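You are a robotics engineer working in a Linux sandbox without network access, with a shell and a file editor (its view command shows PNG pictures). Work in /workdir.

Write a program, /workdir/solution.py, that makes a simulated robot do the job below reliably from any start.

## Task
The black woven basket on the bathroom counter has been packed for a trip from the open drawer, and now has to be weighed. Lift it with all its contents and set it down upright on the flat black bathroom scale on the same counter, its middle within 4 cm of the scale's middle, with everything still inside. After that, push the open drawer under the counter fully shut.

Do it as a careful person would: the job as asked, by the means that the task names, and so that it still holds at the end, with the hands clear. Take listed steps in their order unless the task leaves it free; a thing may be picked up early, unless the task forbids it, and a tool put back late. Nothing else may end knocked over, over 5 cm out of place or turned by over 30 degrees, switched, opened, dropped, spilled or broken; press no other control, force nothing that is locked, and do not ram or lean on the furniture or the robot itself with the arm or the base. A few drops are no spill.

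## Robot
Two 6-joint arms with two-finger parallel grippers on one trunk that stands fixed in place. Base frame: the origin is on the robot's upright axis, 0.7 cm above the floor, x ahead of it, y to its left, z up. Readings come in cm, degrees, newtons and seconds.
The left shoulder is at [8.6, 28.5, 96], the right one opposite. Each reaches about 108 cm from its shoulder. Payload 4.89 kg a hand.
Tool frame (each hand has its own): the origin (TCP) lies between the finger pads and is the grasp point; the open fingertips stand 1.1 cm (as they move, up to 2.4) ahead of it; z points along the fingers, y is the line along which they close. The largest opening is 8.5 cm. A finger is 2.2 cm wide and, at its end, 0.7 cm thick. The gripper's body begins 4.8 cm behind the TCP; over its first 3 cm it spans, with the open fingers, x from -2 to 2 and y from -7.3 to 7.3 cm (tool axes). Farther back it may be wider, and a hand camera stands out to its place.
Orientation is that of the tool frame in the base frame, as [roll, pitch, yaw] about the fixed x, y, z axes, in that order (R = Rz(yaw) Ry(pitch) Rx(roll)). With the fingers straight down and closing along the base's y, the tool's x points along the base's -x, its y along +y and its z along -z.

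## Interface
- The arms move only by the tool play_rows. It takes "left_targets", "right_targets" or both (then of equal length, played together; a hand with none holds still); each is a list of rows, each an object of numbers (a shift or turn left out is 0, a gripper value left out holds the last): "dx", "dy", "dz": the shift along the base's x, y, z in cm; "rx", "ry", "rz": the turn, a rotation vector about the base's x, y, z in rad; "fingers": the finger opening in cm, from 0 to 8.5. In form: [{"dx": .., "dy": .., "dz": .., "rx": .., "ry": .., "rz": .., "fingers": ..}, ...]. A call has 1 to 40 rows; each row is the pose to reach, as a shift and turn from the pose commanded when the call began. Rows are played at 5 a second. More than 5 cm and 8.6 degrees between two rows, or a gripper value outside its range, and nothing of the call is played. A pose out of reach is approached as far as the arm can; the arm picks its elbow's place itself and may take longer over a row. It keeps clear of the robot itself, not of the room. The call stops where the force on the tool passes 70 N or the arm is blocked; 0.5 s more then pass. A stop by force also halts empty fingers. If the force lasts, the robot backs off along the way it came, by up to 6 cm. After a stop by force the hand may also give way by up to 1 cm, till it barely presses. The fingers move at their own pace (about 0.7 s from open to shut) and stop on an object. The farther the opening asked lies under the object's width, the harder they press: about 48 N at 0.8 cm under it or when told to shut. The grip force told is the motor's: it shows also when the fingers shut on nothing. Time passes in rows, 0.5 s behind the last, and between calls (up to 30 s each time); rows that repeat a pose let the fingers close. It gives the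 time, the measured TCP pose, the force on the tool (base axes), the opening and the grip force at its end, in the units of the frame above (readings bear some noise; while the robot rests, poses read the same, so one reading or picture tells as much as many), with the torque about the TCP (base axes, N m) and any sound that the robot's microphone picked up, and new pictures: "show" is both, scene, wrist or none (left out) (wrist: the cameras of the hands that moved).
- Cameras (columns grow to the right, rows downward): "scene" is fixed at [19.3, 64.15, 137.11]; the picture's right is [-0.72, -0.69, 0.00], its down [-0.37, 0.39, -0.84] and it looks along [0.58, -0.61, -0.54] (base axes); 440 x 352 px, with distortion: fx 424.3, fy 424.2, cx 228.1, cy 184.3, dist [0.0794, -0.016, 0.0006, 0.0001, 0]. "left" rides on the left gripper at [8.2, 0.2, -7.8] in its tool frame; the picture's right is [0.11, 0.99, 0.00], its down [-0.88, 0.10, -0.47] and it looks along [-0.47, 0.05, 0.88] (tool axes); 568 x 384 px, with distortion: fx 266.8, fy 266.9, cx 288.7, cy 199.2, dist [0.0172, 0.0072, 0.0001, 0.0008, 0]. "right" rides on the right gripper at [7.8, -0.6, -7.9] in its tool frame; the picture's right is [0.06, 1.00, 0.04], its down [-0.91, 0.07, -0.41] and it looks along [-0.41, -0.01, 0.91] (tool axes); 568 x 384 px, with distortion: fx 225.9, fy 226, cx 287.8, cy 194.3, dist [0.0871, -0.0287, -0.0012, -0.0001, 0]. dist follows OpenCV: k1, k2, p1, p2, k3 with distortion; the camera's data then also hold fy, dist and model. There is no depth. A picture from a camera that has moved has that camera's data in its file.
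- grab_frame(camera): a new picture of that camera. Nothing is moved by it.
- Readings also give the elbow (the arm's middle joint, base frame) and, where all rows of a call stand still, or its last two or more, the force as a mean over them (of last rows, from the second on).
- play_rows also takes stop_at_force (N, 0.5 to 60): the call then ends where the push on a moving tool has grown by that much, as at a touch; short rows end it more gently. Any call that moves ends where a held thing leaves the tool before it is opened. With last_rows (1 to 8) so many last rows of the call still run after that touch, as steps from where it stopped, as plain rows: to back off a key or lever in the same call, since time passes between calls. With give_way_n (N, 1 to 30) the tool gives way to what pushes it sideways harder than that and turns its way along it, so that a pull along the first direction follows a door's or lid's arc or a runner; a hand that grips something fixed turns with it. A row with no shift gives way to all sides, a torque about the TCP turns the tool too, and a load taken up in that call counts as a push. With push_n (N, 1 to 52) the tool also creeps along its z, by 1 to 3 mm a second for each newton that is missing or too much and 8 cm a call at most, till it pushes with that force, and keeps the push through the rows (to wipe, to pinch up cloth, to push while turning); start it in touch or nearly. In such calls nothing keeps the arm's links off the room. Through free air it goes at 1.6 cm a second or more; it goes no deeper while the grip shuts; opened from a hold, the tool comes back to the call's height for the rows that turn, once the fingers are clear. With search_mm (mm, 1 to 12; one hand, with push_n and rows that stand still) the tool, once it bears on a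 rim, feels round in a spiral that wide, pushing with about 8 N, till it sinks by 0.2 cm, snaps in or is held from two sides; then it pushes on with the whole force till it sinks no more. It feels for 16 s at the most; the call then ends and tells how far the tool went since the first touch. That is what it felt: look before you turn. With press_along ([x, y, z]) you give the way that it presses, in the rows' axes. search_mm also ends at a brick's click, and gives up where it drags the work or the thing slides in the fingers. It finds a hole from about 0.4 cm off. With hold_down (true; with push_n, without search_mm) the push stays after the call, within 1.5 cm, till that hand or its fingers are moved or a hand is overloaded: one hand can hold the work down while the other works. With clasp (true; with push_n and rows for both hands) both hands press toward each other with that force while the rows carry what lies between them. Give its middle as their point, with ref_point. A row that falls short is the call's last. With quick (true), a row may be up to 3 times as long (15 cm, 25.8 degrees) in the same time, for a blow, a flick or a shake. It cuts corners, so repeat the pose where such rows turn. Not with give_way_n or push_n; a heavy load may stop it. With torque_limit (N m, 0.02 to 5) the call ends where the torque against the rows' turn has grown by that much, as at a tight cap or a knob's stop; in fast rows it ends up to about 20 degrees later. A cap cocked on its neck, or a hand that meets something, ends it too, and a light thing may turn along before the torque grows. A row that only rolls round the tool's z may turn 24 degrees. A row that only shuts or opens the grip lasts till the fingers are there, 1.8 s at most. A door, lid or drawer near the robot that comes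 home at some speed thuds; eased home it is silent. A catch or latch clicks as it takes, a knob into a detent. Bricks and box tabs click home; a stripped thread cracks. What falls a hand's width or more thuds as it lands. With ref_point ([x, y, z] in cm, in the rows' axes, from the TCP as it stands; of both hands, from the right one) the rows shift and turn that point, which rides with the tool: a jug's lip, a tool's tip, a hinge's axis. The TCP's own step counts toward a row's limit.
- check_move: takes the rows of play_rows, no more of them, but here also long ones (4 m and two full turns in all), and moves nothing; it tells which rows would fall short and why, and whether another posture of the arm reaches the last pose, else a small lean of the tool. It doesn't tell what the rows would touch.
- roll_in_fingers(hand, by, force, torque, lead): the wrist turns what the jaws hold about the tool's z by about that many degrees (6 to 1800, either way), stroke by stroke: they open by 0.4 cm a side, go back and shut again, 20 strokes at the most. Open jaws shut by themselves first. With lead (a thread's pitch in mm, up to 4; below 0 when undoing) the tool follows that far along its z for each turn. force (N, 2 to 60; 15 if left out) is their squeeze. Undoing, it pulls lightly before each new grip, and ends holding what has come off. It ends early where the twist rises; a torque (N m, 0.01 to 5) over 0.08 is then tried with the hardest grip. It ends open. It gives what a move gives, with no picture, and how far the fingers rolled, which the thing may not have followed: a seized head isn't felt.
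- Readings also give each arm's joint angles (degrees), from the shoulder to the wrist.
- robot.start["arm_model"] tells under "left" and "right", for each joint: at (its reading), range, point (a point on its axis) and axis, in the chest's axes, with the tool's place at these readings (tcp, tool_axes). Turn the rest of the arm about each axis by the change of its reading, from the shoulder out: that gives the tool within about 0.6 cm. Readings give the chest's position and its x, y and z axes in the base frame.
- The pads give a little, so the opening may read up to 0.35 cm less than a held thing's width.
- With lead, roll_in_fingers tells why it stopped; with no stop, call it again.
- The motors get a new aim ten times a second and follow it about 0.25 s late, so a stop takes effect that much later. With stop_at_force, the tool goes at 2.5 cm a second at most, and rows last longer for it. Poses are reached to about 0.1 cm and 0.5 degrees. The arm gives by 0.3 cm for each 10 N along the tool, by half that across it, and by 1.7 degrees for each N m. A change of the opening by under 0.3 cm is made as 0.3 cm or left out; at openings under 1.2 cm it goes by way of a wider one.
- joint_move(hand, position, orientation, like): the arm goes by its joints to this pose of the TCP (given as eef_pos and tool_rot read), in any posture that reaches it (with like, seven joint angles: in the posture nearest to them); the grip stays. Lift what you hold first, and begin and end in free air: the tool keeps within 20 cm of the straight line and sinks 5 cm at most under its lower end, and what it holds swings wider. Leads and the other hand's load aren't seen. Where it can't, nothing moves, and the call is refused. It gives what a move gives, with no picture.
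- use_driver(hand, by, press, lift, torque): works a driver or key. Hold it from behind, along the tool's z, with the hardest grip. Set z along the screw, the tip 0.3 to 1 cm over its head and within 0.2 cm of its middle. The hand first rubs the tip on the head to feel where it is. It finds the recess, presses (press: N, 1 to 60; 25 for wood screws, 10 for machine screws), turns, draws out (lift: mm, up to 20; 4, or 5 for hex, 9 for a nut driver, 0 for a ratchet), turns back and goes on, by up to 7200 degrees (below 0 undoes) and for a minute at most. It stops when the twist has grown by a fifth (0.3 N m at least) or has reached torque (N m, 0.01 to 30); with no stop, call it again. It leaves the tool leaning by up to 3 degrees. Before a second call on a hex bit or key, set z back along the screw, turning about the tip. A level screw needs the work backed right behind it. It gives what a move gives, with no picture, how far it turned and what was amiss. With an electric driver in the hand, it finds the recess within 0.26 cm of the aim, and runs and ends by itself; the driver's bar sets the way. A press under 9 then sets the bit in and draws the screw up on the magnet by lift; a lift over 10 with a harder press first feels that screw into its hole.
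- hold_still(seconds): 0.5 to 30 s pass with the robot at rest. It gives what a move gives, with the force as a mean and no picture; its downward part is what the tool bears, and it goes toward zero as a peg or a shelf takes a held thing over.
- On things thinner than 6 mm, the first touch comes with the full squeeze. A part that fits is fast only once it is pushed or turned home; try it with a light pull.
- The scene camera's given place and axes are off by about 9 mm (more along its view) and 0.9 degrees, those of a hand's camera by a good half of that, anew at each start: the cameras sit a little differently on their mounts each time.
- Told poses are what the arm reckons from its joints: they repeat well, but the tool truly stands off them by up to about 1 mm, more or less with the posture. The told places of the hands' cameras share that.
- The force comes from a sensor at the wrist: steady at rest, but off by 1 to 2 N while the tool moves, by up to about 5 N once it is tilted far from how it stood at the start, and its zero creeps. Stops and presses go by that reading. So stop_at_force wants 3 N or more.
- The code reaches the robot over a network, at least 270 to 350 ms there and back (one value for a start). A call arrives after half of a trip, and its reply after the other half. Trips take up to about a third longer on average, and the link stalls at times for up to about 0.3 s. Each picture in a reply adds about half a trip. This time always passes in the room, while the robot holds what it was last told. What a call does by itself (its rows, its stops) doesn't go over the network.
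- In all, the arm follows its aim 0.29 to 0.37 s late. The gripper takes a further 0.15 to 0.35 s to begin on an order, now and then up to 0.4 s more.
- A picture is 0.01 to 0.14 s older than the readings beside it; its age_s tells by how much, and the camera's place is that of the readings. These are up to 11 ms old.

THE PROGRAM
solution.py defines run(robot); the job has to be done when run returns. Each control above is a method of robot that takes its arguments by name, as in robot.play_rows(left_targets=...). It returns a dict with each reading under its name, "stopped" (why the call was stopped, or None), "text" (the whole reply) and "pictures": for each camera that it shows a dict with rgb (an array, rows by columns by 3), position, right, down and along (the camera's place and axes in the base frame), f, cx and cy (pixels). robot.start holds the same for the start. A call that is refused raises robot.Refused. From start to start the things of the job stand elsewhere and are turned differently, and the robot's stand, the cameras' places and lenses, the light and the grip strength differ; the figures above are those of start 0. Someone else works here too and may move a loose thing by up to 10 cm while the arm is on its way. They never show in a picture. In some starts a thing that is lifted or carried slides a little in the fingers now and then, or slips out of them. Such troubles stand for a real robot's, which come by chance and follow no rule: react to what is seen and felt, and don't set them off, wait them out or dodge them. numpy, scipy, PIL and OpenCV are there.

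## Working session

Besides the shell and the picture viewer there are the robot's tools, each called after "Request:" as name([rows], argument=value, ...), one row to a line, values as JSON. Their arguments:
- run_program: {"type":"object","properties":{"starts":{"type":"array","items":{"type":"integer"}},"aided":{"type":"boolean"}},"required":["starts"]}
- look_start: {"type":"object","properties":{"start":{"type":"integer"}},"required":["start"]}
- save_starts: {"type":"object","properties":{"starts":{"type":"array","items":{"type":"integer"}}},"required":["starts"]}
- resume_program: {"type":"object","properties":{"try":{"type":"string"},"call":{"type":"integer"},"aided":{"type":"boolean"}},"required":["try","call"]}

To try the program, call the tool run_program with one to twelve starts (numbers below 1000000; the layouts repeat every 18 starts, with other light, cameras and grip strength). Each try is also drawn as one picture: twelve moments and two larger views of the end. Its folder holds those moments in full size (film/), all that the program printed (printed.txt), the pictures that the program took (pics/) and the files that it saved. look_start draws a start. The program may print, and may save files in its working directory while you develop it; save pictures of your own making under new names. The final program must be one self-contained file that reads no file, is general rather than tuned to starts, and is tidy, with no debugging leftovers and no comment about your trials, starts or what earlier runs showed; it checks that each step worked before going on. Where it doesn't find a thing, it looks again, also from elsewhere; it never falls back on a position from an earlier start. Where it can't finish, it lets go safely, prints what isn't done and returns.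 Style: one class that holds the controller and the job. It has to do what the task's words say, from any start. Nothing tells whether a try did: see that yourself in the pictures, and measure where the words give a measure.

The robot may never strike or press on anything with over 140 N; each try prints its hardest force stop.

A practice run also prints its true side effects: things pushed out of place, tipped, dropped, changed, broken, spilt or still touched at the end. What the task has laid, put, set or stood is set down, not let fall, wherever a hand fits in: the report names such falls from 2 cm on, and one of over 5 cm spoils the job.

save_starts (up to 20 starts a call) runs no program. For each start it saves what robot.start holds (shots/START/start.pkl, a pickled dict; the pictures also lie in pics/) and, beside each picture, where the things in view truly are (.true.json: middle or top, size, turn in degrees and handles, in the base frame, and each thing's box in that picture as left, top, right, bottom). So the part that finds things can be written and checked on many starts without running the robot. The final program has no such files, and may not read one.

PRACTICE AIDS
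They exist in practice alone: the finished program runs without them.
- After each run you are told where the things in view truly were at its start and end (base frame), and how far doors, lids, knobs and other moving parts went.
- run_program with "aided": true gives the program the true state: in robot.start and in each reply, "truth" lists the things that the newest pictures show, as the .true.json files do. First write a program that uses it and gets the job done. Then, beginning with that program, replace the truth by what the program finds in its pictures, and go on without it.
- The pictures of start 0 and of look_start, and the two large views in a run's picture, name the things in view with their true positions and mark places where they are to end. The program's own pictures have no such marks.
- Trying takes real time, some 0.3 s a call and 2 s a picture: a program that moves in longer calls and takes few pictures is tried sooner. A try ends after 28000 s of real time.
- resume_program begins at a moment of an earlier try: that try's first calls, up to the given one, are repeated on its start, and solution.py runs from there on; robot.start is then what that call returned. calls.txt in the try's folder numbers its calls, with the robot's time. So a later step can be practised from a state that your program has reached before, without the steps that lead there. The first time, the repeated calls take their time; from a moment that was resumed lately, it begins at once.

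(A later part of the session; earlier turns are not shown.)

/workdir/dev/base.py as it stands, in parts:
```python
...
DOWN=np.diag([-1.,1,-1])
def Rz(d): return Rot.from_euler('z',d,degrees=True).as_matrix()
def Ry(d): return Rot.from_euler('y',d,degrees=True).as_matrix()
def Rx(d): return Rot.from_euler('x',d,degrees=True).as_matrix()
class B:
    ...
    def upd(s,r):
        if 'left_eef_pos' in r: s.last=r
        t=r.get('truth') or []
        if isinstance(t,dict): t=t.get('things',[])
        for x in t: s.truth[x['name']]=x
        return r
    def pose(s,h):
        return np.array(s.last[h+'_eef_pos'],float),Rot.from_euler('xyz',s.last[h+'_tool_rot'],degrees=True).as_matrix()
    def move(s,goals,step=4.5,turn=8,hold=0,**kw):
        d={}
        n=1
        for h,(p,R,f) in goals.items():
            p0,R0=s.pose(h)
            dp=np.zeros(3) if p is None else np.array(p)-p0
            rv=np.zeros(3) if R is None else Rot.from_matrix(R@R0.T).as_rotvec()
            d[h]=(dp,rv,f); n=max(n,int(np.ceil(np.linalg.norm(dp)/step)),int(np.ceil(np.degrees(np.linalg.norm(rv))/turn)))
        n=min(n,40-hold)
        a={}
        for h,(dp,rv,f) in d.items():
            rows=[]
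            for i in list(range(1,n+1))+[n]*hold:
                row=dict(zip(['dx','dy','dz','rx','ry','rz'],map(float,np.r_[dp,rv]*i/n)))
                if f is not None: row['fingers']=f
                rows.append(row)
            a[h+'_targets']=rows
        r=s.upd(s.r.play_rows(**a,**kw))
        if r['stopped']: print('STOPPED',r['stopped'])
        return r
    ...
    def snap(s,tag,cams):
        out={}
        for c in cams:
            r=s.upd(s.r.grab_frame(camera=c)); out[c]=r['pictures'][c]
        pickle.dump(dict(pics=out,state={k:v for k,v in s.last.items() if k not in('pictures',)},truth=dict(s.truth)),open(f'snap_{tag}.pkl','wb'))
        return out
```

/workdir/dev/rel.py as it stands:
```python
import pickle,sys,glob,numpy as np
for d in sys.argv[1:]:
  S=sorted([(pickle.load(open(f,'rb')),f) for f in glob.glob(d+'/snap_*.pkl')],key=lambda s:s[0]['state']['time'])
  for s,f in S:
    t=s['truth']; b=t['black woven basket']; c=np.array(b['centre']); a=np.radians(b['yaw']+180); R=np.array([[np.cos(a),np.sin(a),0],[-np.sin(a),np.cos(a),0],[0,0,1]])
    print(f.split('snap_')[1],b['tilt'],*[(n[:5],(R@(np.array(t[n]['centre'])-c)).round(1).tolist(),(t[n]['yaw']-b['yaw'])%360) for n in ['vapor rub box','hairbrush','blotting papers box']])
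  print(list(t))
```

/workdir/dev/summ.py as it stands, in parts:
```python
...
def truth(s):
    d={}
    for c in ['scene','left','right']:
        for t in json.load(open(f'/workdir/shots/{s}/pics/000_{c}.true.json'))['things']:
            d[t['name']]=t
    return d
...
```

View /workdir/dev/t.png

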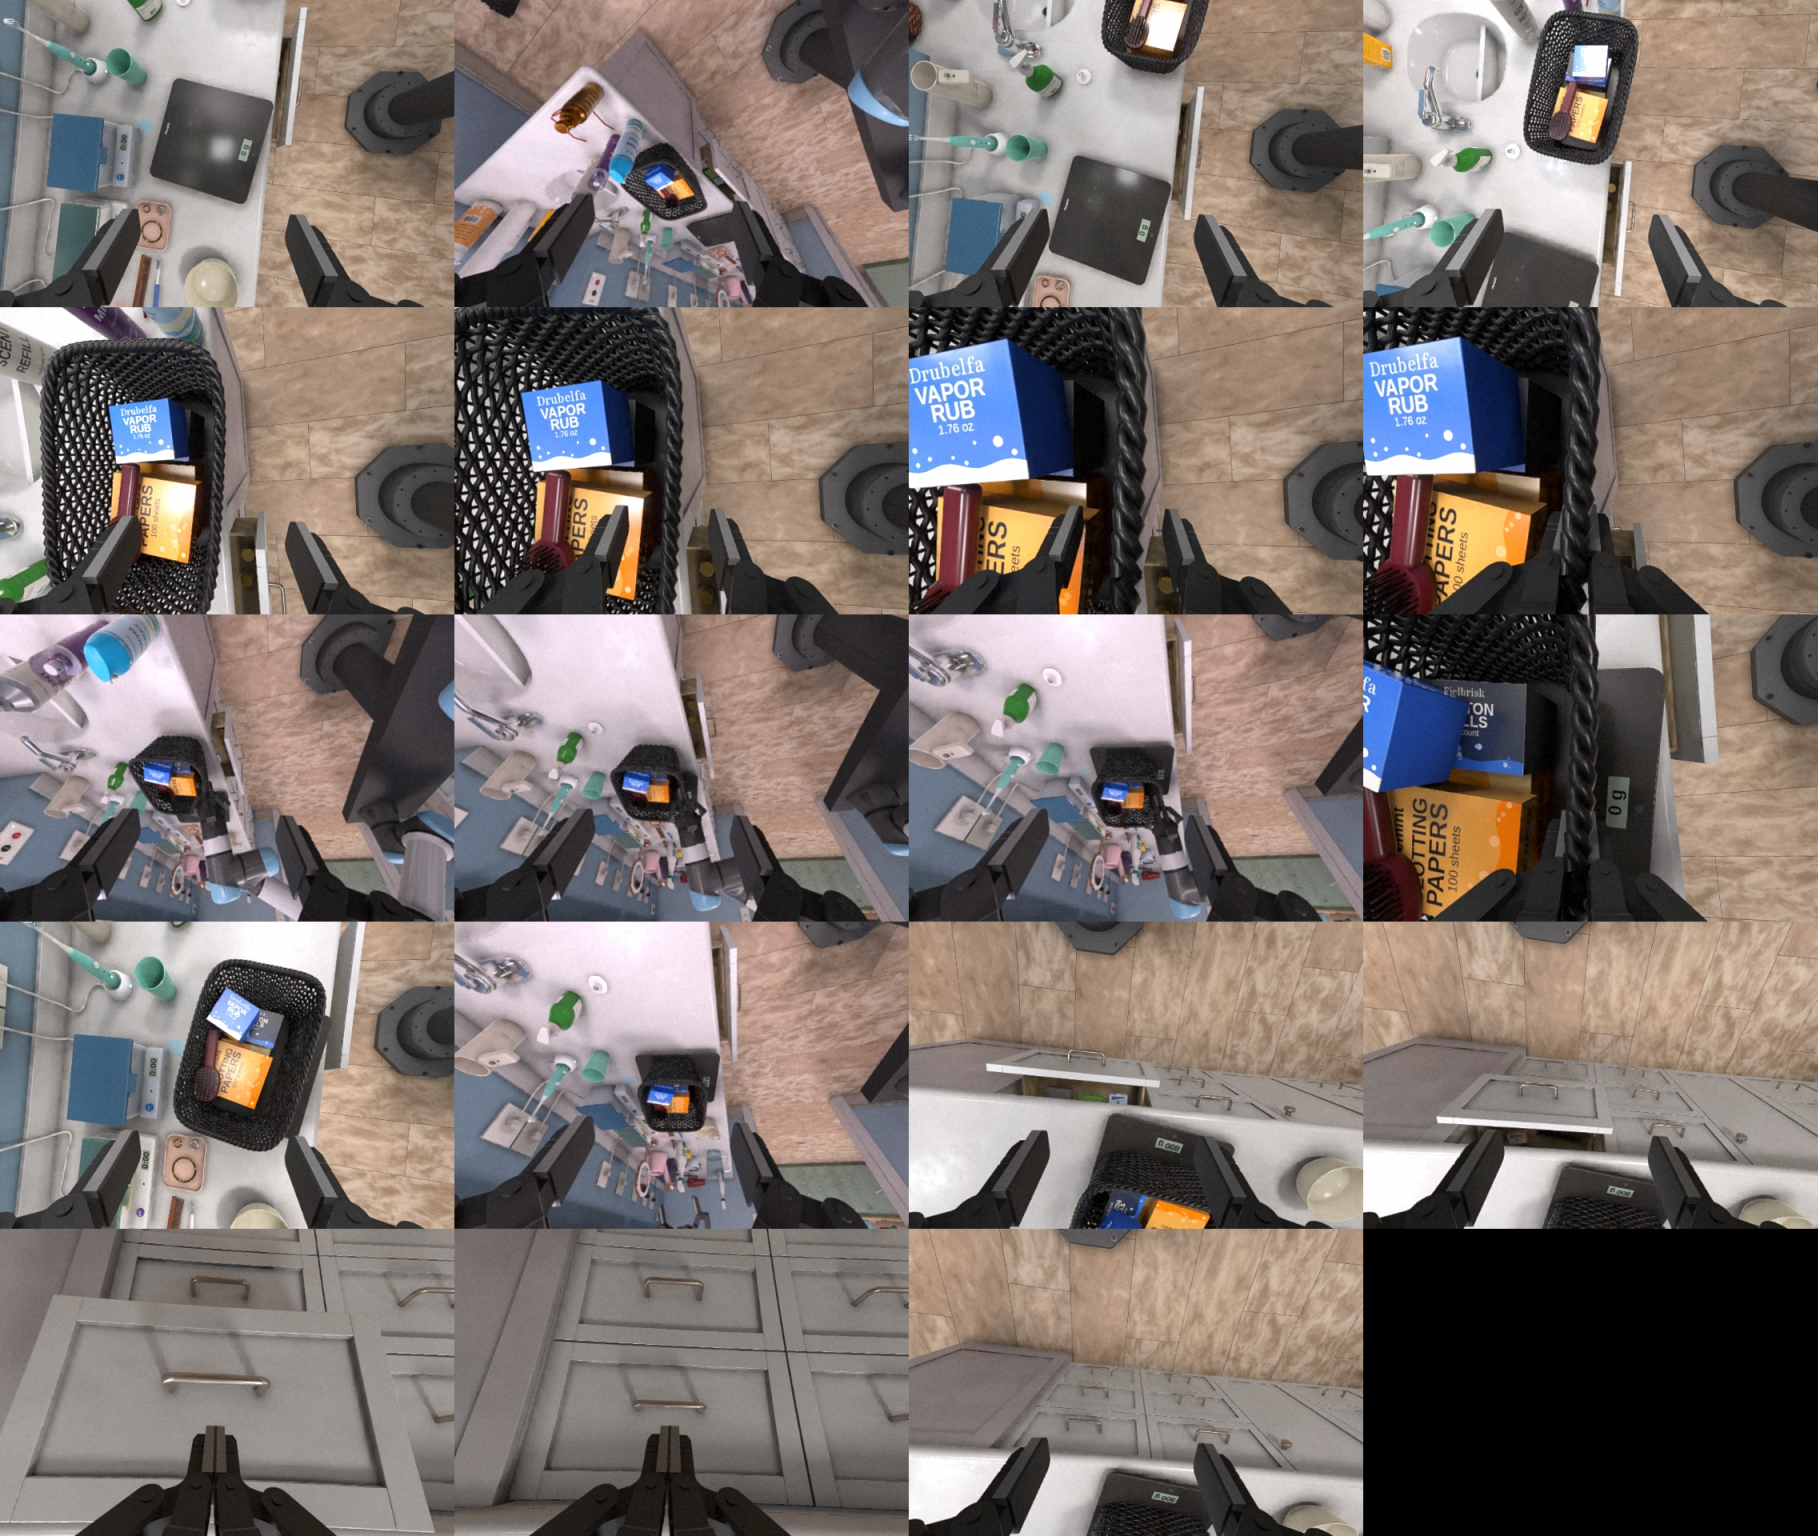

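```bash
cd /workdir; python3 dev/rel.py runs/003_start0 runs/003_start7 | grep -E '^(A|F|G|I)'; grep -A1 -E "TRUTH (F|G)" runs/003_start0/printed.txt | cut -c1-130
cat dev/base.py > solution.py; cat >> solution.py <<'E'
def run(robot):
    b=B(robot)
    def bk():
        t=b.truth['black woven basket']; return np.array(t['centre']),t['size'],(t['yaw']+90)%180-90,t['foot_top_z'][1]
    def tr(tag):
        t=b.truth['black woven basket']; c=np.array(t['centre']); R=Rz(t['yaw']+180).T; l=b.last
        print(tag,l['time'],t['centre'],t['yaw'],t['tilt'],t['foot_top_z'],*[(R@(np.array(b.truth[n]['centre'])-c)).round(1)[:2].tolist() for n in ['vapor rub box','hairbrush']],l['left_contact_force'],l['left_moment'],l['left_opening'],l['left_finger_force'])
    b.move({'left':([60,20,118],Ry(-10)@Rx(-25)@Rz(90)@DOWN,5),'right':([45,-58,123],Rz(45)@Ry(-15)@DOWN,8.5)},hold=1)
    for depth,lean in [(1.0,10),(1.7,10),(3.6,10),(2.6,10),(2.6,20)]:
        print('=====',depth,lean)
        G=Ry(-13)@Rx(-lean)@Rz(90)@DOWN
        c,(W,L,H),yaw,top=bk()
        R=Rz(yaw)@G; up=Rz(yaw)@Ry(-13)@np.array([0,0,1.])
        g=np.array([c[0],c[1],top])+Rz(yaw)@np.array([-W/2+0.6+depth*0.23,0,-depth])
        b.move({'left':(g+up*8,R,4)},hold=1); b.snap('x',['left'])
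        b.move({'left':(g,R,4)},step=2,hold=1); tr('in')
        b.move({'left':(None,None,0)},hold=2); tr('shut')
        b.move({'left':(g+[0,0,4.2],R,None)},step=1,hold=1); tr('up')
        for i in range(5): b.upd(robot.hold_still(seconds=0.5)); tr('hold')
        b.move({'left':(g+[2,10,4.2],R,None)},step=2.5,hold=1); tr('side')
        b.move({'left':(g+[0,0,4.2],R,None)},step=2.5,hold=1); b.snap('x',['left']); tr('back')
        b.move({'left':(g,R,None)},step=0.7); tr('down')
        b.move({'left':(None,None,4)},hold=1)
        b.move({'left':(g+up*8,R,4)},hold=1); b.snap('x',['left']); tr('out')
E
```

```text
A.pkl 0 ('vapor', [-1.1, -6.4, 3.1], 8.0) ('hairb', [2.8, 4.8, 3.2], 264.0) ('blott', [-0.3, 4.8, 0.2], 86.0)
F.pkl 0 ('vapor', [-1.2, -6.4, 3.1], 8.0) ('hairb', [2.9, 4.7, 3.3], 264.0) ('blott', [-0.2, 4.8, 0.2], 86.0)
G0.33.pkl 1 ('vapor', [-1.2, -6.4, 3.1], 8.0) ('hairb', [2.9, 4.8, 3.3], 264.0) ('blott', [-0.1, 4.9, 0.3], 86.0)
G0.66.pkl 0 ('vapor', [-1.2, -6.4, 3.2], 8.0) ('hairb', [2.9, 4.8, 3.3], 264.0) ('blott', [-0.2, 4.9, 0.3], 86.0)
G.pkl 1 ('vapor', [-1.2, -6.4, 3.2], 8.0) ('hairb', [2.9, 4.7, 3.3], 264.0) ('blott', [-0.2, 4.9, 0.3], 86.0)
G1.pkl 1 ('vapor', [-1.2, -6.4, 3.2], 8.0) ('hairb', [2.9, 4.7, 3.3], 264.0) ('blott', [-0.2, 4.9, 0.3], 86.0)
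I.pkl 0 ('vapor', [-1.2, -6.4, 3.2], 8.0) ('hairb', [2.9, 4.8, 3.3], 264.0) ('blott', [-0.2, 4.9, 0.2], 86.0)
A.pkl 0 ('vapor', [-1.3, -6.7, 3.3], 8.0) ('hairb', [3.2, 5.0, 3.4], 264.0) ('blott', [-0.1, 5.1, 0.3], 86.0)
F.pkl 1 ('vapor', [-1.3, -6.7, 3.4], 8.0) ('hairb', [3.1, 5.0, 3.4], 264.0) ('blott', [-0.1, 5.1, 0.2], 86.0)
G0.33.pkl 1 ('vapor', [-1.2, -6.7, 3.4], 8.0) ('hairb', [3.1, 5.1, 3.4], 264.0) ('blott', [-0.2, 5.1, 0.2], 86.0)
G0.66.pkl 2 ('vapor', [-1.2, -6.7, 3.6], 8.0) ('hairb', [3.1, 5.2, 3.3], 264.0) ('blott', [-0.2, 5.1, 0.1], 86.0)
G.pkl 2 ('vapor', [-1.2, -6.6, 3.5], 8.0) ('hairb', [3.0, 5.2, 3.3], 265.0) ('blott', [-0.3, 5.2, 0.1], 87.0)
G1.pkl 2 ('vapor', [-1.2, -6.6, 3.5], 8.0) ('hairb', [3.0, 5.2, 3.3], 265.0) ('blott', [-0.3, 5.2, 0.1], 87.0)
I.pkl 0 ('vapor', [-1.2, -6.8, 3.3], 9.0) ('hairb', [3.0, 5.0, 3.4], 265.0) ('blott', [-0.3, 5.1, 0.2], 87.0)
TRUTH F 25.6 [76.3, -14.8, 90.0] -176.0 0 [83.3, 96.6] [79.2, 25.0, 81.4] -81.0
      left t 25.6 [66.41, -15.31, 93.83] [-166.1, -19.6, -91.0] [-0.3, 0.3, -6.4] [-0.1, 0.6, -0.04] 0.77 47.1 [31.5, 40.3, 0.0, 7
TRUTH G 28.9 [77.1, -1.7, 89.9] -174.0 1 [83.1, 96.7] [79.2, 25.0, 81.4] -81.0
      left t 28.9 [67.25, -2.55, 93.74] [-166.0, -19.1, -88.8] [-0.2, 0.6, -6.3] [-0.15, 0.6, -0.04] 0.77 47.4 [22.2, 31.2, 0.0, 8
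TRUTH G 32.2 [77.8, 11.3, 89.9] -173.0 0 [83.3, 96.5] [79.2, 25.0, 81.4] -81.0
      left t 32.2 [68.0, 10.2, 93.84] [-166.5, -19.6, -87.4] [-0.6, 0.5, -6.2] [-0.15, 0.53, -0.04] 0.77 47.1 [10.7, 24.3, 0.0, 99
TRUTH G 35.6 [78.7, 24.8, 89.9] -171.0 1 [83.2, 96.7] [79.2, 25.0, 81.4] -81.0
      left t 35.6 [68.81, 23.35, 93.77] [-165.9, -19.4, -85.7] [-0.2, 0.7, -6.4] [-0.2, 0.62, -0.05] 0.77 47.6 [-2.1, 19.7, 0.0, 1
```

Request:
run_program(starts=[1], aided=true)

```text
start 1: the program ran to its end; ended at 159 s after 86 calls; force stops 0; side effects: none; picture: runs/004_start1/film.png
truly, at the start (base frame, cm): black woven basket middle [76.4, -28.1, 83.5], turned 169.0 degrees; bathroom scale pan top [89.2, 23.4, 79.4], turned -103.0 degrees; top far right counter drawer middle [79.0, 4.8, 58.4], slid to 9.3 (shut 0.0, open 35.3); vapor rub box middle [74.2, -33.9, 86.5], turned 177.0 degrees; blotting papers box middle [77.1, -23.5, 83.7], turned -105.0 degrees; hairbrush middle [80.0, -24.1, 86.6], turned 73.0 degrees; heat patches box middle [77.1, -24.4, 80.0], turned -101.0 degrees; cotton balls box middle [75.3, -34.1, 80.9], turned 169.0 degrees; room spray can middle [71.0, -49.4, 88.3], turned -98.0 degrees; body mist can middle [79.7, -49.9, 87.3], turned -113.0 degrees; scent refill can middle [92.8, -47.1, 87.8], turned -108.0 degrees; basin stopper middle [96.7, -14.5, 78.4], turned 137.0 degrees
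truly, at the end (base frame, cm): black woven basket middle [77.6, -28.6, 83.5], turned 168.0 degrees; bathroom scale pan top [89.2, 23.4, 79.4], turned -103.0 degrees; top far right counter drawer middle [79.0, 4.8, 58.4], slid to 9.3 (shut 0.0, open 35.3); blotting papers box middle [79.3, -24.8, 83.7], turned -101.0 degrees; vapor rub box middle [79.7, -35.5, 86.5], turned -178.0 degrees; cotton balls box middle [76.8, -34.8, 80.9], turned 169.0 degrees; heat patches box middle [79.1, -25.6, 80.0], turned -96.0 degrees; hairbrush middle [84.4, -26.4, 86.6], turned 89.0 degrees; room spray can middle [71.0, -49.4, 88.3], turned -98.0 degrees; body mist can middle [79.7, -49.9, 87.3], turned -113.0 degrees; scent refill can middle [92.8, -47.1, 87.8], turned -108.0 degrees; left arm of the red reading glasses middle [75.6, -58.2, 79.3], turned to 0.0 degrees (shut 0.0, open 80.0); basin stopper middle [96.7, -14.5, 78.4], turned 137.0 degrees; tanning mousse can middle [70.7, -64.0, 86.6], turned -123.0 degrees; soap dispenser pump middle [105.3, -12.4, 91.9], slid to -0.0 (shut 0.0, open 1.2); right arm of the red reading glasses middle [87.0, -61.2, 79.3], turned to 0.0 degrees (shut 0.0, open 80.0)
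truly, parts that move: top far right counter drawer slides from 0 (shut) to 353 (open) mm: 93 at the start, 93 to 93 on the way, 93 at the end; left arm of the red reading glasses turns from 0 (shut) to 80 (open) degrees: 0 at the start, 0 to 0 on the way, 0 at the end; soap dispenser pump slides from 0 (shut) to 12 (open) mm: -0 at the start, -0 to -0 on the way, -0 at the end; right arm of the red reading glasses turns from 0 (shut) to 80 (open) degrees: 0 at the start, 0 to 0 on the way, 0 at the end
.4] [-0.04, 0.72, -0.04] 0.72 49.6
hold 110.3 [77.3, -28.5, 87.9] 169.0 1 [81.4, 94.4] [3.4, -6.4] [6.2, 3.6] [-0.3, 1.3, -8.1] [-0.06, 0.75, -0.04] 0.72 49.7
hold 111.6 [77.3, -28.5, 87.9] 169.0 1 [81.4, 94.4] [3.4, -6.4] [6.2, 3.6] [-0.5, 1.0, -8.1] [-0.02, 0.71, -0.02] 0.72 49.8
hold 113.0 [77.3, -28.5, 87.9] 169.0 1 [81.4, 94.4] [3.4, -6.4] [6.2, 3.6] [-0.4, 1.2, -8.1] [-0.04, 0.72, -0.02] 0.72 49.8
hold 114.4 [77.3, -28.5, 87.9] 169.0 1 [81.4, 94.4] [3.4, -6.4] [6.2, 3.6] [-0.2, 1.2, -8.1] [-0.05, 0.76, -0.04] 0.72 49.6
side 116.7 [79.2, -18.5, 87.8] 169.0 0 [81.4, 94.1] [3.5, -6.4] [6.2, 3.6] [-0.1, 0.3, -7.9] [0.06, 0.76, -0.02] 0.72 49.8
back 118.9 [77.2, -28.5, 87.8] 169.0 0 [81.5, 94.1] [3.4, -6.4] [6.2, 3.6] [0.3, 1.3, -8.0] [-0.05, 0.82, -0.06] 0.72 49.4
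down 122.0 [77.4, -28.5, 83.6] 169.0 1 [77.1, 90.0] [3.4, -6.3] [6.1, 3.6] [-0.8, 0.8, 3.1] [0.01, 0.69, -0.03] 0.76 49.5
out 127.2 [77.3, -28.4, 83.5] 169.0 0 [77.2, 89.7] [3.5, -6.4] [6.2, 3.7] [0.2, 1.0, -0.5] [-0.14, 0.01, -0.05] 4.01 0.0
===== 2.6 20
in 132.4 [77.3, -28.4, 83.5] 169.0 0 [77.2, 89.7] [3.5, -6.4] [6.2, 3.7] [-0.1, 0.9, 0.1] [-0.11, -0.02, -0.01] 4.01 0.0
shut 134.6 [77.5, -28.4, 83.5] 169.0 0 [77.2, 89.7] [3.5, -6.4] [6.2, 3.6] [-0.7, 1.3, 0.3] [-0.08, 0.28, 0.09] 0.72 49.4
up 137.4 [77.3, -28.6, 87.1] 167.0 4 [80.0, 94.1] [3.6, -6.3] [6.4, 3.6] [0.2, 1.0, -8.1] [-0.02, 0.77, -0.03] 1.04 48.2
hold 138.8 [77.3, -28.6, 87.0] 167.0 3 [80.0, 94.1] [3.6, -6.3] [6.3, 3.6] [0.2, 1.0, -8.2] [-0.02, 0.79, -0.03] 1.04 49.4
hold 140.1 [77.3, -28.6, 87.1] 167.0 3 [80.1, 94.1] [3.6, -6.3] [6.3, 3.6] [0.0, 1.0, -8.4] [-0.02, 0.75, -0.02] 1.04 48.8
hold 141.6 [77.3, -28.6, 87.1] 167.0 3 [80.1, 94.1] [3.6, -6.3] [6.3, 3.6] [0.0, 1.0, -8.2] [-0.01, 0.76, -0.03] 1.04 48.6
hold 142.9 [77.3, -28.6, 87.1] 167.0 3 [80.1, 94.1] [3.6, -6.3] [6.3, 3.6] [0.0, 1.1, -8.2] [-0.03, 0.77, -0.03] 1.04 48.2
hold 144.4 [77.3, -28.6, 87.1] 167.0 3 [80.1, 94.1] [3.6, -6.3] [6.3, 3.6] [-0.1, 1.1, -8.3] [-0.03, 0.74, -0.03] 1.04 48.6
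side 147.8 [79.4, -18.6, 87.1] 167.0 3 [80.1, 94.1] [3.7, -6.3] [6.3, 3.6] [-0.1, 0.5, -7.7] [0.06, 0.75, 0.0] 1.04 48.0
back 150.1 [77.3, -28.6, 87.1] 167.0 3 [80.1, 94.1] [3.7, -6.3] [6.5, 3.5] [0.4, 1.3, -7.9] [-0.03, 0.85, -0.04] 1.04 48.4
down 153.0 [77.6, -28.6, 83.5] 168.0 0 [77.2, 89.8] [3.5, -6.3] [6.3, 3.6] [-0.2, 0.4, -5.8] [0.19, 0.61, -0.04] 0.8 49.4
out 157.7 [77.6, -28.6, 83.5] 168.0 0 [77.2, 89.7] [3.5, -6.3] [6.2, 3.6] [0.2, 1.0, -0.6] [-0.16, 0.01, -0.05] 4.01 0.1
```

```bash
cd /workdir; cat runs/004_start1/printed.txt | cut -c1-200
```

```text
===== 1.0 10
in 10.0 [76.4, -28.1, 83.5] 169.0 0 [77.2, 89.7] [-1.1, -6.1] [2.8, 4.6] [-0.6, 1.1, 0.2] [-0.12, -0.07, 0.0] 4.05 0.1
shut 12.3 [76.6, -28.1, 83.5] 169.0 0 [77.2, 89.7] [-1.0, -6.2] [2.8, 4.5] [-0.8, 1.4, 0.6] [-0.06, 0.2, 0.13] 0.76 49.9
up 15.5 [75.9, -28.5, 86.3] 167.0 8 [78.5, 94.2] [3.7, -6.4] [6.5, 3.8] [-0.4, 1.0, -7.4] [0.01, 0.69, -0.01] 1.41 47.3
hold 16.9 [75.9, -28.5, 86.4] 167.0 8 [78.6, 94.2] [3.7, -6.4] [6.5, 3.8] [-0.4, 1.1, -7.3] [0.0, 0.72, -0.02] 1.41 47.6
hold 18.4 [75.9, -28.5, 86.4] 167.0 8 [78.6, 94.2] [3.7, -6.4] [6.5, 3.8] [-0.3, 1.0, -7.6] [0.01, 0.72, -0.02] 1.41 47.2
hold 19.9 [75.9, -28.5, 86.4] 167.0 8 [78.6, 94.2] [3.7, -6.4] [6.5, 3.8] [-0.2, 1.2, -7.3] [-0.01, 0.73, -0.03] 1.41 47.4
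hold 21.3 [75.9, -28.5, 86.4] 167.0 8 [78.6, 94.2] [3.7, -6.4] [6.5, 3.8] [-0.3, 1.2, -7.2] [-0.02, 0.73, -0.02] 1.41 46.8
hold 22.8 [75.9, -28.5, 86.4] 167.0 8 [78.6, 94.2] [3.7, -6.4] [6.5, 3.8] [-0.1, 1.1, -7.4] [0.0, 0.75, -0.03] 1.41 46.7
side 25.1 [77.9, -18.4, 86.2] 167.0 8 [78.4, 94.0] [3.7, -6.4] [6.5, 3.9] [-0.2, 0.4, -7.3] [0.09, 0.73, -0.01] 1.41 47.5
back 27.4 [75.8, -28.4, 86.3] 167.0 7 [78.5, 94.1] [3.8, -6.4] [6.5, 3.8] [0.1, 1.5, -7.8] [-0.05, 0.77, -0.04] 1.37 48.1
down 30.4 [76.7, -28.4, 83.5] 168.0 0 [77.2, 89.8] [3.4, -6.4] [6.2, 3.8] [-0.5, -0.3, -0.8] [0.22, 0.45, -0.07] 0.8 49.8
out 36.1 [76.5, -28.2, 83.5] 169.0 0 [77.2, 89.7] [3.4, -6.5] [6.2, 3.7] [0.2, 0.8, -0.6] [-0.12, 0.01, -0.04] 4.01 0.1
===== 1.7 10
in 40.7 [76.5, -28.2, 83.5] 169.0 0 [77.2, 89.7] [3.4, -6.5] [6.2, 3.7] [-0.4, 0.7, 0.4] [-0.08, -0.04, 0.0] 4.01 0.0
shut 43.0 [76.6, -28.2, 83.5] 169.0 0 [77.2, 89.7] [3.4, -6.5] [6.2, 3.7] [-0.5, 1.8, 0.3] [-0.03, 0.15, 0.06] 0.76 49.9
up 45.6 [75.8, -28.3, 85.7] 167.0 10 [77.6, 93.8] [3.9, -6.4] [6.7, 3.6] [-0.4, 1.0, -7.5] [0.0, 0.71, -0.03] 1.48 47.3
hold 47.0 [75.9, -28.3, 86.0] 167.0 9 [78.1, 94.0] [3.9, -6.4] [6.7, 3.5] [-0.1, 1.2, -7.6] [-0.04, 0.72, -0.02] 1.48 47.0
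hold 48.4 [75.9, -28.3, 86.0] 167.0 9 [78.1, 93.9] [3.9, -6.4] [6.7, 3.5] [-0.1, 1.0, -7.4] [-0.01, 0.73, -0.02] 1.48 47.3
hold 49.8 [75.9, -28.3, 86.0] 167.0 9 [78.1, 93.9] [3.9, -6.4] [6.7, 3.5] [-0.1, 1.0, -7.5] [-0.01, 0.72, -0.02] 1.48 47.0
hold 51.2 [75.9, -28.3, 86.0] 167.0 9 [78.1, 93.9] [3.9, -6.4] [6.7, 3.5] [0.0, 1.2, -7.4] [-0.03, 0.74, -0.03] 1.48 47.1
hold 52.6 [75.9, -28.4, 86.0] 167.0 9 [78.1, 93.9] [3.9, -6.3] [6.7, 3.6] [0.2, 1.0, -7.2] [0.0, 0.78, -0.03] 1.48 47.1
side 55.8 [78.4, -18.4, 86.5] 168.0 5 [79.2, 93.8] [3.8, -6.3] [6.6, 3.6] [-0.4, 0.3, -7.7] [0.07, 0.7, 0.0] 1.2 48.4
back 58.1 [76.6, -28.3, 87.0] 168.0 2 [80.4, 93.6] [3.6, -6.3] [6.3, 3.6] [0.0, 1.3, -7.2] [-0.05, 0.81, -0.05] 0.91 49.4
down 61.2 [76.8, -28.4, 83.5] 169.0 0 [77.2, 89.8] [3.5, -6.4] [6.3, 3.6] [-0.8, 1.0, 1.3] [-0.04, 0.58, -0.03] 0.8 49.4
out 67.2 [76.7, -28.3, 83.5] 169.0 0 [77.2, 89.7] [3.5, -6.4] [6.2, 3.6] [0.0, 0.9, -0.3] [-0.14, -0.02, -0.04] 4.05 0.0
===== 3.6 10
in 72.2 [76.7, -28.3, 83.5] 169.0 0 [77.2, 89.7] [3.5, -6.4] [6.2, 3.6] [-0.2, 0.9, 0.3] [-0.11, -0.02, -0.02] 4.05 0.0
shut 74.5 [76.9, -28.3, 83.5] 169.0 0 [77.2, 89.7] [3.5, -6.4] [6.2, 3.6] [-1.0, 1.1, 0.6] [-0.05, -0.05, 0.01] 0.68 49.6
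up 76.9 [76.9, -28.3, 87.8] 168.0 0 [81.4, 94.1] [3.5, -6.3] [6.2, 3.6] [0.0, 1.0, -8.3] [-0.03, 0.76, -0.04] 0.68 49.6
hold 78.4 [76.9, -28.3, 87.7] 168.0 1 [81.3, 94.1] [3.5, -6.3] [6.2, 3.7] [0.1, 1.2, -7.9] [-0.04, 0.77, -0.03] 0.68 49.7
hold 79.8 [76.9, -28.3, 87.7] 168.0 1 [81.3, 94.1] [3.5, -6.3] [6.2, 3.7] [-0.1, 1.1, -7.9] [-0.04, 0.75, -0.03] 0.68 50.3
hold 81.2 [76.9, -28.3, 87.7] 168.0 1 [81.3, 94.1] [3.5, -6.3] [6.2, 3.7] [0.0, 1.0, -7.9] [-0.02, 0.77, -0.02] 0.68 50.2
hold 82.7 [76.9, -28.3, 87.7] 168.0 1 [81.3, 94.1] [3.5, -6.3] [6.2, 3.7] [-0.3, 1.1, -7.7] [-0.02, 0.73, -0.02] 0.68 50.0
hold 84.2 [76.9, -28.3, 87.7] 168.0 1 [81.3, 94.1] [3.5, -6.3] [6.2, 3.7] [0.0, 1.2, -8.0] [-0.04, 0.77, -0.03] 0.68 49.2
side 87.3 [79.0, -18.3, 87.8] 169.0 0 [81.5, 94.2] [3.5, -6.4] [6.2, 3.6] [0.0, 0.3, -7.7] [0.08, 0.77, -0.02] 0.72 49.5
back 89.6 [76.9, -28.4, 87.8] 168.0 1 [81.4, 94.3] [3.5, -6.3] [6.2, 3.7] [0.0, 1.1, -7.5] [-0.02, 0.78, -0.04] 0.72 50.0
down 92.6 [77.0, -28.3, 83.6] 169.0 1 [77.2, 90.1] [3.4, -6.4] [6.1, 3.5] [-0.2, 1.4, -7.6] [-0.07, 0.76, -0.02] 0.72 49.8
out 97.2 [77.0, -28.4, 83.5] 169.0 0 [77.2, 89.7] [3.5, -6.4] [6.2, 3.6] [-0.3, 1.1, -0.5] [-0.16, -0.05, -0.04] 4.05 0.1
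===== 2.6 10
in 102.0 [77.0, -28.4, 83.5] 169.0 0 [77.2, 89.7] [3.5, -6.4] [6.2, 3.6] [-0.4, 1.1, 0.5] [-0.14, -0.04, 0.0] 4.05 0.1
shut 104.2 [77.2, -28.4, 83.5] 169.0 0 [77.2, 89.7] [3.5, -6.4] [6.2, 3.6] [-0.9, 0.7, 0.4] [-0.07, 0.2, -0.01] 0.72 49.6
up 107.4 [77.3, -28.5, 87.9] 169.0 1 [81.4, 94.4] [3.4, -6.4] [6.2, 3.6] [-0.3, 1.2, -8.3] [-0.05, 0.73, -0.03] 0.72 49.9
hold 108.9 [77.3, -28.5, 87.9] 169.0 1 [81.4, 94.4] [3.4, -6.4] [6.2, 3.6] [-0.4, 1.1, -8.4] [-0.04, 0.72, -0.04] 0.72 49.6
hold 110.3 [77.3, -28.5, 87.9] 169.0 1 [81.4, 94.4] [3.4, -6.4] [6.2, 3.6] [-0.3, 1.3, -8.1] [-0.06, 0.75, -0.04] 0.72 49.7
hold 111.6 [77.3, -28.5, 87.9] 169.0 1 [81.4, 94.4] [3.4, -6.4] [6.2, 3.6] [-0.5, 1.0, -8.1] [-0.02, 0.71, -0.02] 0.72 49.8
hold 113.0 [77.3, -28.5, 87.9] 169.0 1 [81.4, 94.4] [3.4, -6.4] [6.2, 3.6] [-0.4, 1.2, -8.1] [-0.04, 0.72, -0.02] 0.72 49.8
hold 114.4 [77.3, -28.5, 87.9] 169.0 1 [81.4, 94.4] [3.4, -6.4] [6.2, 3.6] [-0.2, 1.2, -8.1] [-0.05, 0.76, -0.04] 0.72 49.6
side 116.7 [79.2, -18.5, 87.8] 169.0 0 [81.4, 94.1] [3.5, -6.4] [6.2, 3.6] [-0.1, 0.3, -7.9] [0.06, 0.76, -0.02] 0.72 49.8
back 118.9 [77.2, -28.5, 87.8] 169.0 0 [81.5, 94.1] [3.4, -6.4] [6.2, 3.6] [0.3, 1.3, -8.0] [-0.05, 0.82, -0.06] 0.72 49.4
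down 122.0 [77.4, -28.5, 83.6] 169.0 1 [77.1, 90.0] [3.4, -6.3] [6.1, 3.6] [-0.8, 0.8, 3.1] [0.01, 0.69, -0.03] 0.76 49.5
out 127.2 [77.3, -28.4, 83.5] 169.0 0 [77.2, 89.7] [3.5, -6.4] [6.2, 3.7] [0.2, 1.0, -0.5] [-0.14, 0.01, -0.05] 4.01 0.0
===== 2.6 20
in 132.4 [77.3, -28.4, 83.5] 169.0 0 [77.2, 89.7] [3.5, -6.4] [6.2, 3.7] [-0.1, 0.9, 0.1] [-0.11, -0.02, -0.01] 4.01 0.0
shut 134.6 [77.5, -28.4, 83.5] 169.0 0 [77.2, 89.7] [3.5, -6.4] [6.2, 3.6] [-0.7, 1.3, 0.3] [-0.08, 0.28, 0.09] 0.72 49.4
up 137.4 [77.3, -28.6, 87.1] 167.0 4 [80.0, 94.1] [3.6, -6.3] [6.4, 3.6] [0.2, 1.0, -8.1] [-0.02, 0.77, -0.03] 1.04 48.2
hold 138.8 [77.3, -28.6, 87.0] 167.0 3 [80.0, 94.1] [3.6, -6.3] [6.3, 3.6] [0.2, 1.0, -8.2] [-0.02, 0.79, -0.03] 1.04 49.4
hold 140.1 [77.3, -28.6, 87.1] 167.0 3 [80.1, 94.1] [3.6, -6.3] [6.3, 3.6] [0.0, 1.0, -8.4] [-0.02, 0.75, -0.02] 1.04 48.8
hold 141.6 [77.3, -28.6, 87.1] 167.0 3 [80.1, 94.1] [3.6, -6.3] [6.3, 3.6] [0.0, 1.0, -8.2] [-0.01, 0.76, -0.03] 1.04 48.6
hold 142.9 [77.3, -28.6, 87.1] 167.0 3 [80.1, 94.1] [3.6, -6.3] [6.3, 3.6] [0.0, 1.1, -8.2] [-0.03, 0.77, -0.03] 1.04 48.2
hold 144.4 [77.3, -28.6, 87.1] 167.0 3 [80.1, 94.1] [3.6, -6.3] [6.3, 3.6] [-0.1, 1.1, -8.3] [-0.03, 0.74, -0.03] 1.04 48.6
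side 147.8 [79.4, -18.6, 87.1] 167.0 3 [80.1, 94.1] [3.7, -6.3] [6.3, 3.6] [-0.1, 0.5, -7.7] [0.06, 0.75, 0.0] 1.04 48.0
back 150.1 [77.3, -28.6, 87.1] 167.0 3 [80.1, 94.1] [3.7, -6.3] [6.5, 3.5] [0.4, 1.3, -7.9] [-0.03, 0.85, -0.04] 1.04 48.4
down 153.0 [77.6, -28.6, 83.5] 168.0 0 [77.2, 89.8] [3.5, -6.3] [6.3, 3.6] [-0.2, 0.4, -5.8] [0.19, 0.61, -0.04] 0.8 49.4
out 157.7 [77.6, -28.6, 83.5] 168.0 0 [77.2, 89.7] [3.5, -6.3] [6.2, 3.6] [0.2, 1.0, -0.6] [-0.16, 0.01, -0.05] 4.01 0.1
```

```bash
cd /workdir; cat > dev/two.py <<'E'
def run(robot):
    b=B(robot); log=open('log.txt','w')
    def bk():
        t=b.truth['black woven basket']; return np.array(t['centre']),t['size'],(t['yaw']+90)%180-90,t['foot_top_z'][1]
    def tr(tag):
        t=b.truth['black woven basket']; c=np.array(t['centre']); R=Rz(t['yaw']+180).T; l=b.last; s=b.truth['bathroom scale pan']
        print(tag,l['time'],t['centre'],t['yaw'],t['tilt'],t['foot_top_z'][0],'S',s['top'][:2],s['yaw'],*[(R@(np.array(b.truth[n]['centre'])-c)).round(1)[:2].tolist() for n in ['vapor rub box','hairbrush']],*[(l[h+'_contact_force'],l[h+'_moment'],l[h+'_opening'],l[h+'_finger_force']) for h in ('left','right')],(l['stopped'] or '')[:150],[x for x in l['text'].split('\n') if 'heard' in x],file=log,flush=True)
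    tr('start')
    VL=Ry(-10)@Rx(-25)@Rz(90)@DOWN; VR=Ry(-10)@Rx(25)@Rz(-90)@DOWN
    pl,pr=b.pose('left')[0],b.pose('right')[0]
    b.move({'left':([pl[0],pl[1],122],None,8.5),'right':([min(pr[0],58),pr[1],123],None,8.5)})
    b.move({'left':([78,14,121],VL,8.5),'right':([76,-36,124],VR,8.5)},hold=1); b.snap('A',['left','right']); tr('A')
    b.move({'left':([78,36,121],VL,8.5),'right':([76,-14,124],VR,8.5)},hold=1); b.snap('B',['left','right']); tr('B')
    def grips(W,L):
        d=2.4
        g={'right':(np.array([-W/2+0.5+d*0.22,-0.25*L,-d]),Ry(-12.5),Rx(22)@Rz(-90)@DOWN)}
        if CFG==4: g['left']=(np.array([2,L/2-0.5-d*0.22,-d]),Rx(-12.5),Ry(-8)@DOWN)
        else: g['left']=(np.array([-W/2+0.5+d*0.22,0.25*L,-d]),Ry(-12.5),Rx(-5)@Rz(-90)@DOWN)
        return g
    def at(c,top,yaw,G,back,f):
        return {h:(np.array([c[0],c[1],top])+Rz(yaw)@(o+Rw[:,2]*back),Rz(yaw)@Rw@Rt,f) for h,(o,Rw,Rt) in G.items()}
    b.move({'left':([68,25,120],DOWN,8.5)})
    for i in range(3):
        c,(W,L,H),yaw,top=bk(); G=grips(W,L)
        b.move(at(c,top,yaw,G,13,8.5),hold=1); b.snap(f'D{i}',['left','right']); tr('D')
        if np.linalg.norm(bk()[0]-c)>0.5: continue
        b.move(at(c,top,yaw,G,6,4),hold=1); tr('Db')
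        if np.linalg.norm(bk()[0]-c)>0.5: continue
        b.move(at(c,top,yaw,G,0,4),step=1,stop_at_force=6); b.snap(f'E{i}',['left','right']); tr('E')
        if np.linalg.norm(bk()[0]-c)<0.5: break
        b.move(at(c,top,yaw,G,13,4))
    b.move({h:(None,None,0) for h in G},hold=2); tr('shut')
    def carry(c,t,dyaw,n,**kw):
        a={}
        for h in G:
            p=b.pose(h)[0]; rows=[]
            for i in range(1,n+1):
                f=(1-np.cos(np.pi*i/n))/2; dp=Rz(dyaw*f)@(p-c)+c+np.array(t)*f-p
                rows.append(dict(dx=float(dp[0]),dy=float(dp[1]),dz=float(dp[2]),rz=float(np.radians(dyaw*f))))
            a[h+'_targets']=rows
        b.upd(robot.play_rows(**a,**kw))
    carry(c,[0,0,4.2],0,8); tr('F')
    sc=np.array(b.truth['bathroom scale pan']['top']); sy=b.truth['bathroom scale pan']['yaw']+90
    t=np.r_[(sc-c)[:2]-[0.8,0],0]
    carry(c,t,sy-yaw,28); b.snap('G',['left','right','scene']); tr('G')
    b.move({h:(b.pose(h)[0]-[0,0,3],None,None) for h in G},step=0.25,stop_at_force=4); tr('down')
    b.move({h:(None,None,4) for h in G},hold=1); tr('open')
    b.move({h:(b.pose(h)[0]+Rz(sy)@G[h][1][:,2]*7,None,None) for h in G},step=2)
    b.move({h:(b.pose(h)[0]+[-5,-4*(h=='right'),8],None,8.5) for h in G},hold=1); b.snap('I',['left','right']); tr('I')
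    b.move({'left':([sc[0]-22,sc[1]+8,top+18],DOWN,8.5),'right':([sc[0]-14,sc[1]-38,118],Rz(0)@DOWN,None)},hold=1); b.snap('I2',['left'])
    b.move({'left':([60,20,top+16],Ry(15)@DOWN,8.5),'right':([sc[0]-10,sc[1]-34,116],Rz(80)@Ry(-10)@DOWN,None)},hold=1); b.snap('J0',['left','right'])
    b.move({'left':([45,20,top+10],Ry(5)@DOWN,8.5),'right':([55,-25,122],DOWN,None)},hold=1); b.snap('J1',['left']); tr('end')
E
sed -i "s/        if r\['stopped'\]: print('STOPPED',r\['stopped'\])//" dev/base.py
(cat dev/base.py; echo CFG=4; cat dev/two.py) > solution.py
```

```text
(no output)
```

Request:
run_program(starts=[1,2,7,9], aided=true)

```text
start 1: the program ran to its end; ended at 62 s after 34 calls; force stops 0; side effects: none; picture: runs/005_start1/film.png
truly, at the start (base frame, cm): black woven basket middle [76.4, -28.1, 83.5], turned 169.0 degrees; bathroom scale pan top [89.2, 23.4, 79.4], turned -103.0 degrees; top far right counter drawer middle [79.0, 4.8, 58.4], slid to 9.3 (shut 0.0, open 35.3); vapor rub box middle [74.2, -33.9, 86.5], turned 177.0 degrees; blotting papers box middle [77.1, -23.5, 83.7], turned -105.0 degrees; hairbrush middle [80.0, -24.1, 86.6], turned 73.0 degrees; heat patches box middle [77.1, -24.4, 80.0], turned -101.0 degrees; cotton balls box middle [75.3, -34.1, 80.9], turned 169.0 degrees; room spray can middle [71.0, -49.4, 88.3], turned -98.0 degrees; body mist can middle [79.7, -49.9, 87.3], turned -113.0 degrees; scent refill can middle [92.8, -47.1, 87.8], turned -108.0 degrees; basin stopper middle [96.7, -14.5, 78.4], turned 137.0 degrees
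truly, at the end (base frame, cm): black woven basket middle [88.5, 23.0, 85.7], turned 168.0 degrees; top far right counter drawer middle [79.0, 4.8, 58.4], slid to 9.3 (shut 0.0, open 35.3); vapor rub box middle [86.0, 17.1, 88.7], turned 174.0 degrees
truly, parts that move: top far right counter drawer slides from 0 (shut) to 353 (open) mm: 93 at the start, 93 to 93 on the way, 93 at the end; soap dispenser pump slides from 0 (shut) to 12 (open) mm: -0 at the start, -0 to -0 on the way, -0 at the end; left arm of the red reading glasses turns from 0 (shut) to 80 (open) degrees: 0 at the start, 0 to 0 on the way, 0 at the end; right arm of the red reading glasses turns from 0 (shut) to 80 (open) degrees: 0 at the start, 0 to 0 on the way, 0 at the end; basin faucet lever turns from 0 (shut) to 30 (open) degrees: -0 at the start, -0 to -0 on the way, -0 at the end; ultrasonic cleaner start button slides from 0 (shut) to 3 (open) mm: -0 at the start, -0 to -0 on the way, -0 at the end; ultrasonic cleaner lid turns from 0 (shut) to 105 (open) degrees: -0 at the start, -0 to -0 on the way, -0 at the end; ultraviolet sanitizer lid turns from 0 (shut) to 105 (open) degrees: -0 at the start, -0 to -0 on the way, -0 at the end

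start 2: the program ran to its end; ended at 58 s after 34 calls; force stops 0; side effects: none; picture: runs/005_start2/film.png
truly, at the start (base frame, cm): black woven basket middle [76.0, -17.3, 91.4], turned -176.0 degrees; bathroom scale pan top [82.3, 21.5, 86.9], turned -88.0 degrees; top far right counter drawer middle [76.0, 19.0, 63.7], slid to 10.28 (shut 0.0, open 39.1); vapor rub box middle [75.3, -24.2, 94.7], turned -168.0 degrees; blotting papers box middle [75.5, -12.2, 91.7], turned -90.0 degrees; hairbrush middle [78.8, -12.1, 94.8], turned 88.0 degrees; room spray can middle [72.4, -41.4, 96.7], turned -93.0 degrees; cotton balls box middle [76.5, -24.1, 88.6], turned -176.0 degrees; heat patches box middle [75.7, -13.2, 87.6], turned -86.0 degrees; body mist can middle [81.9, -41.1, 95.7], turned -108.0 degrees; bathroom scale middle [80.5, 21.4, 85.7], turned -88.0 degrees; scent refill can middle [96.1, -36.8, 96.2], turned -103.0 degrees; tanning mousse can middle [73.5, -57.5, 94.8], turned -118.0 degrees; left arm of the red reading glasses middle [78.3, -50.6, 86.8], turned to 0.0 degrees (shut 0.0, open 80.0)
truly, at the end (base frame, cm): black woven basket middle [81.3, 21.2, 93.9], turned -179.0 degrees; top far right counter drawer middle [76.0, 19.0, 63.7], slid to 10.28 (shut 0.0, open 39.1); room spray can middle [72.4, -41.4, 96.7], turned -93.0 degrees; vapor rub box middle [80.1, 14.4, 97.2], turned -171.0 degrees; blotting papers box middle [81.0, 26.3, 94.1], turned -93.0 degrees; cotton balls box middle [81.4, 14.4, 91.0], turned -179.0 degrees; heat patches box middle [81.2, 25.3, 90.0], turned -89.0 degrees; body mist can middle [81.9, -41.1, 95.7], turned -108.0 degrees; hairbrush middle [84.3, 26.3, 97.3],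 turned 85.0 degrees; bathroom scale middle [80.5, 21.4, 85.7], turned -88.0 degrees
truly, parts that move: top far right counter drawer slides from 0 (shut) to 391 (open) mm: 102.8 at the start, 102.8 to 102.8 on the way, 102.8 at the end; left arm of the red reading glasses turns from 0 (shut) to 80 (open) degrees: 0 at the start, 0 to 0 on the way, 0 at the end; soap dispenser pump slides from 0 (shut) to 13 (open) mm: -0 at the start, -0 to -0 on the way, -0 at the end; right arm of the red reading glasses turns from 0 (shut) to 80 (open) degrees: 0 at the start, 0 to 0 on the way, 0 at the end; ultrasonic cleaner lid turns from 0 (shut) to 105 (open) degrees: -0 at the start, -0 to -0 on the way, -0 at the end

start 7: the program ran to its end; ended at 53 s after 34 calls; force stops 0; side effects: none; picture: runs/005_start7/film.png
truly, at the start (base frame, cm): black woven basket middle [82.7, -9.6, 90.2], turned -177.0 degrees; bathroom scale pan top [95.0, 29.9, 85.7], turned -97.0 degrees; top far right counter drawer middle [80.9, 26.1, 62.6], slid to 10.26 (shut 0.0, open 39.0); vapor rub box middle [81.8, -16.4, 93.5], turned -169.0 degrees; blotting papers box middle [82.3, -4.5, 90.5], turned -91.0 degrees; room spray can middle [80.4, -34.3, 95.5], turned -90.0 degrees; hairbrush middle [85.6, -4.4, 93.6], turned 87.0 degrees; cotton balls box middle [83.0, -16.4, 87.4], turned -177.0 degrees; heat patches box middle [82.5, -5.5, 86.4], turned -87.0 degrees
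truly, at the end (base frame, cm): black woven basket middle [92.3, 28.0, 92.7], turned 172.0 degrees; top far right counter drawer middle [80.9, 26.1, 62.6], slid to 10.26 (shut 0.0, open 39.0); room spray can middle [80.4, -34.3, 95.5], turned -90.0 degrees
truly, parts that move: top far right counter drawer slides from 0 (shut) to 390 (open) mm: 102.6 at the start, 102.6 to 102.6 on the way, 102.6 at the end; left arm of the red reading glasses turns from 0 (shut) to 80 (open) degrees: 0 at the start, 0 to 0 on the way, 0 at the end; soap dispenser pump slides from 0 (shut) to 13 (open) mm: -0 at the start, -0 to -0 on the way, -0 at the end; ultrasonic cleaner lid turns from 0 (shut) to 105 (open) degrees: -0 at the start, -0 to -0 on the way, -0 at the end; electric toothbrush power button slides from 0 (shut) to 4 (open) mm: -0 at the start, -0 to -0 on the way, -0 at the end; pin tin lid turns from 0 (shut) to 110 (open) degrees: -0 at the start, -0 to -0 on the way, -0 at the end; ultrasonic cleaner start button slides from 0 (shut) to 4 (open) mm: -0 at the start, -0 to -0 on the way, -0 at the end

start 9: the program ran to its end; ended at 55 s after 34 calls; force stops 0; side effects: none; picture: runs/005_start9/film.png
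truly, at the start (base frame, cm): black woven basket middle [74.4, -29.6, 92.4], turned 178.0 degrees; bathroom scale pan top [90.0, 14.2, 87.8], turned -115.0 degrees; top far right counter drawer middle [79.7, 7.7, 64.2], slid to 10.47 (shut 0.0, open 39.8); blotting papers box middle [74.4, -24.3, 92.7], turned -96.0 degrees; hairbrush middle [77.8, -24.6, 95.9], turned 82.0 degrees; vapor rub box middle [72.9, -36.4, 95.8], turned -174.0 degrees; heat patches box middle [74.6, -25.4, 88.5], turned -92.0 degrees; cotton balls box middle [74.1, -36.5, 89.5], turned 178.0 degrees; room spray can middle [68.1, -52.8, 97.8], turned -100.0 degrees
truly, at the end (base frame, cm): black woven basket middle [86.3, 7.2, 94.9], turned 157.0 degrees; top far right counter drawer middle [79.7, 7.7, 64.2], slid to 10.47 (shut 0.0, open 39.8); room spray can middle [68.1, -52.8, 97.8], turned -100.0 degrees; vapor rub box middle [82.4, 1.4, 98.3], turned 165.0 degrees; body mist can middle [77.8, -53.9, 96.7], turned -115.0 degrees
truly, parts that move: top far right counter drawer slides from 0 (shut) to 398 (open) mm: 104.7 at the start, 104.7 to 104.7 on the way, 104.7 at the end; soap dispenser pump slides from 0 (shut) to 14 (open) mm: -0 at the start, -0 to -0 on the way, -0 at the end; ultrasonic cleaner start button slides from 0 (shut) to 4 (open) mm: -0 at the start, -0 to -0 on the way, -0 at the end; ultrasonic cleaner lid turns from 0 (shut) to 105 (open) degrees: -0 at the start, -0 to -0 on the way, -0 at the end; electric toothbrush power button slides from 0 (shut) to 4 (open) mm: -0 at the start, -0 to -0 on the way, -0 at the end
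```

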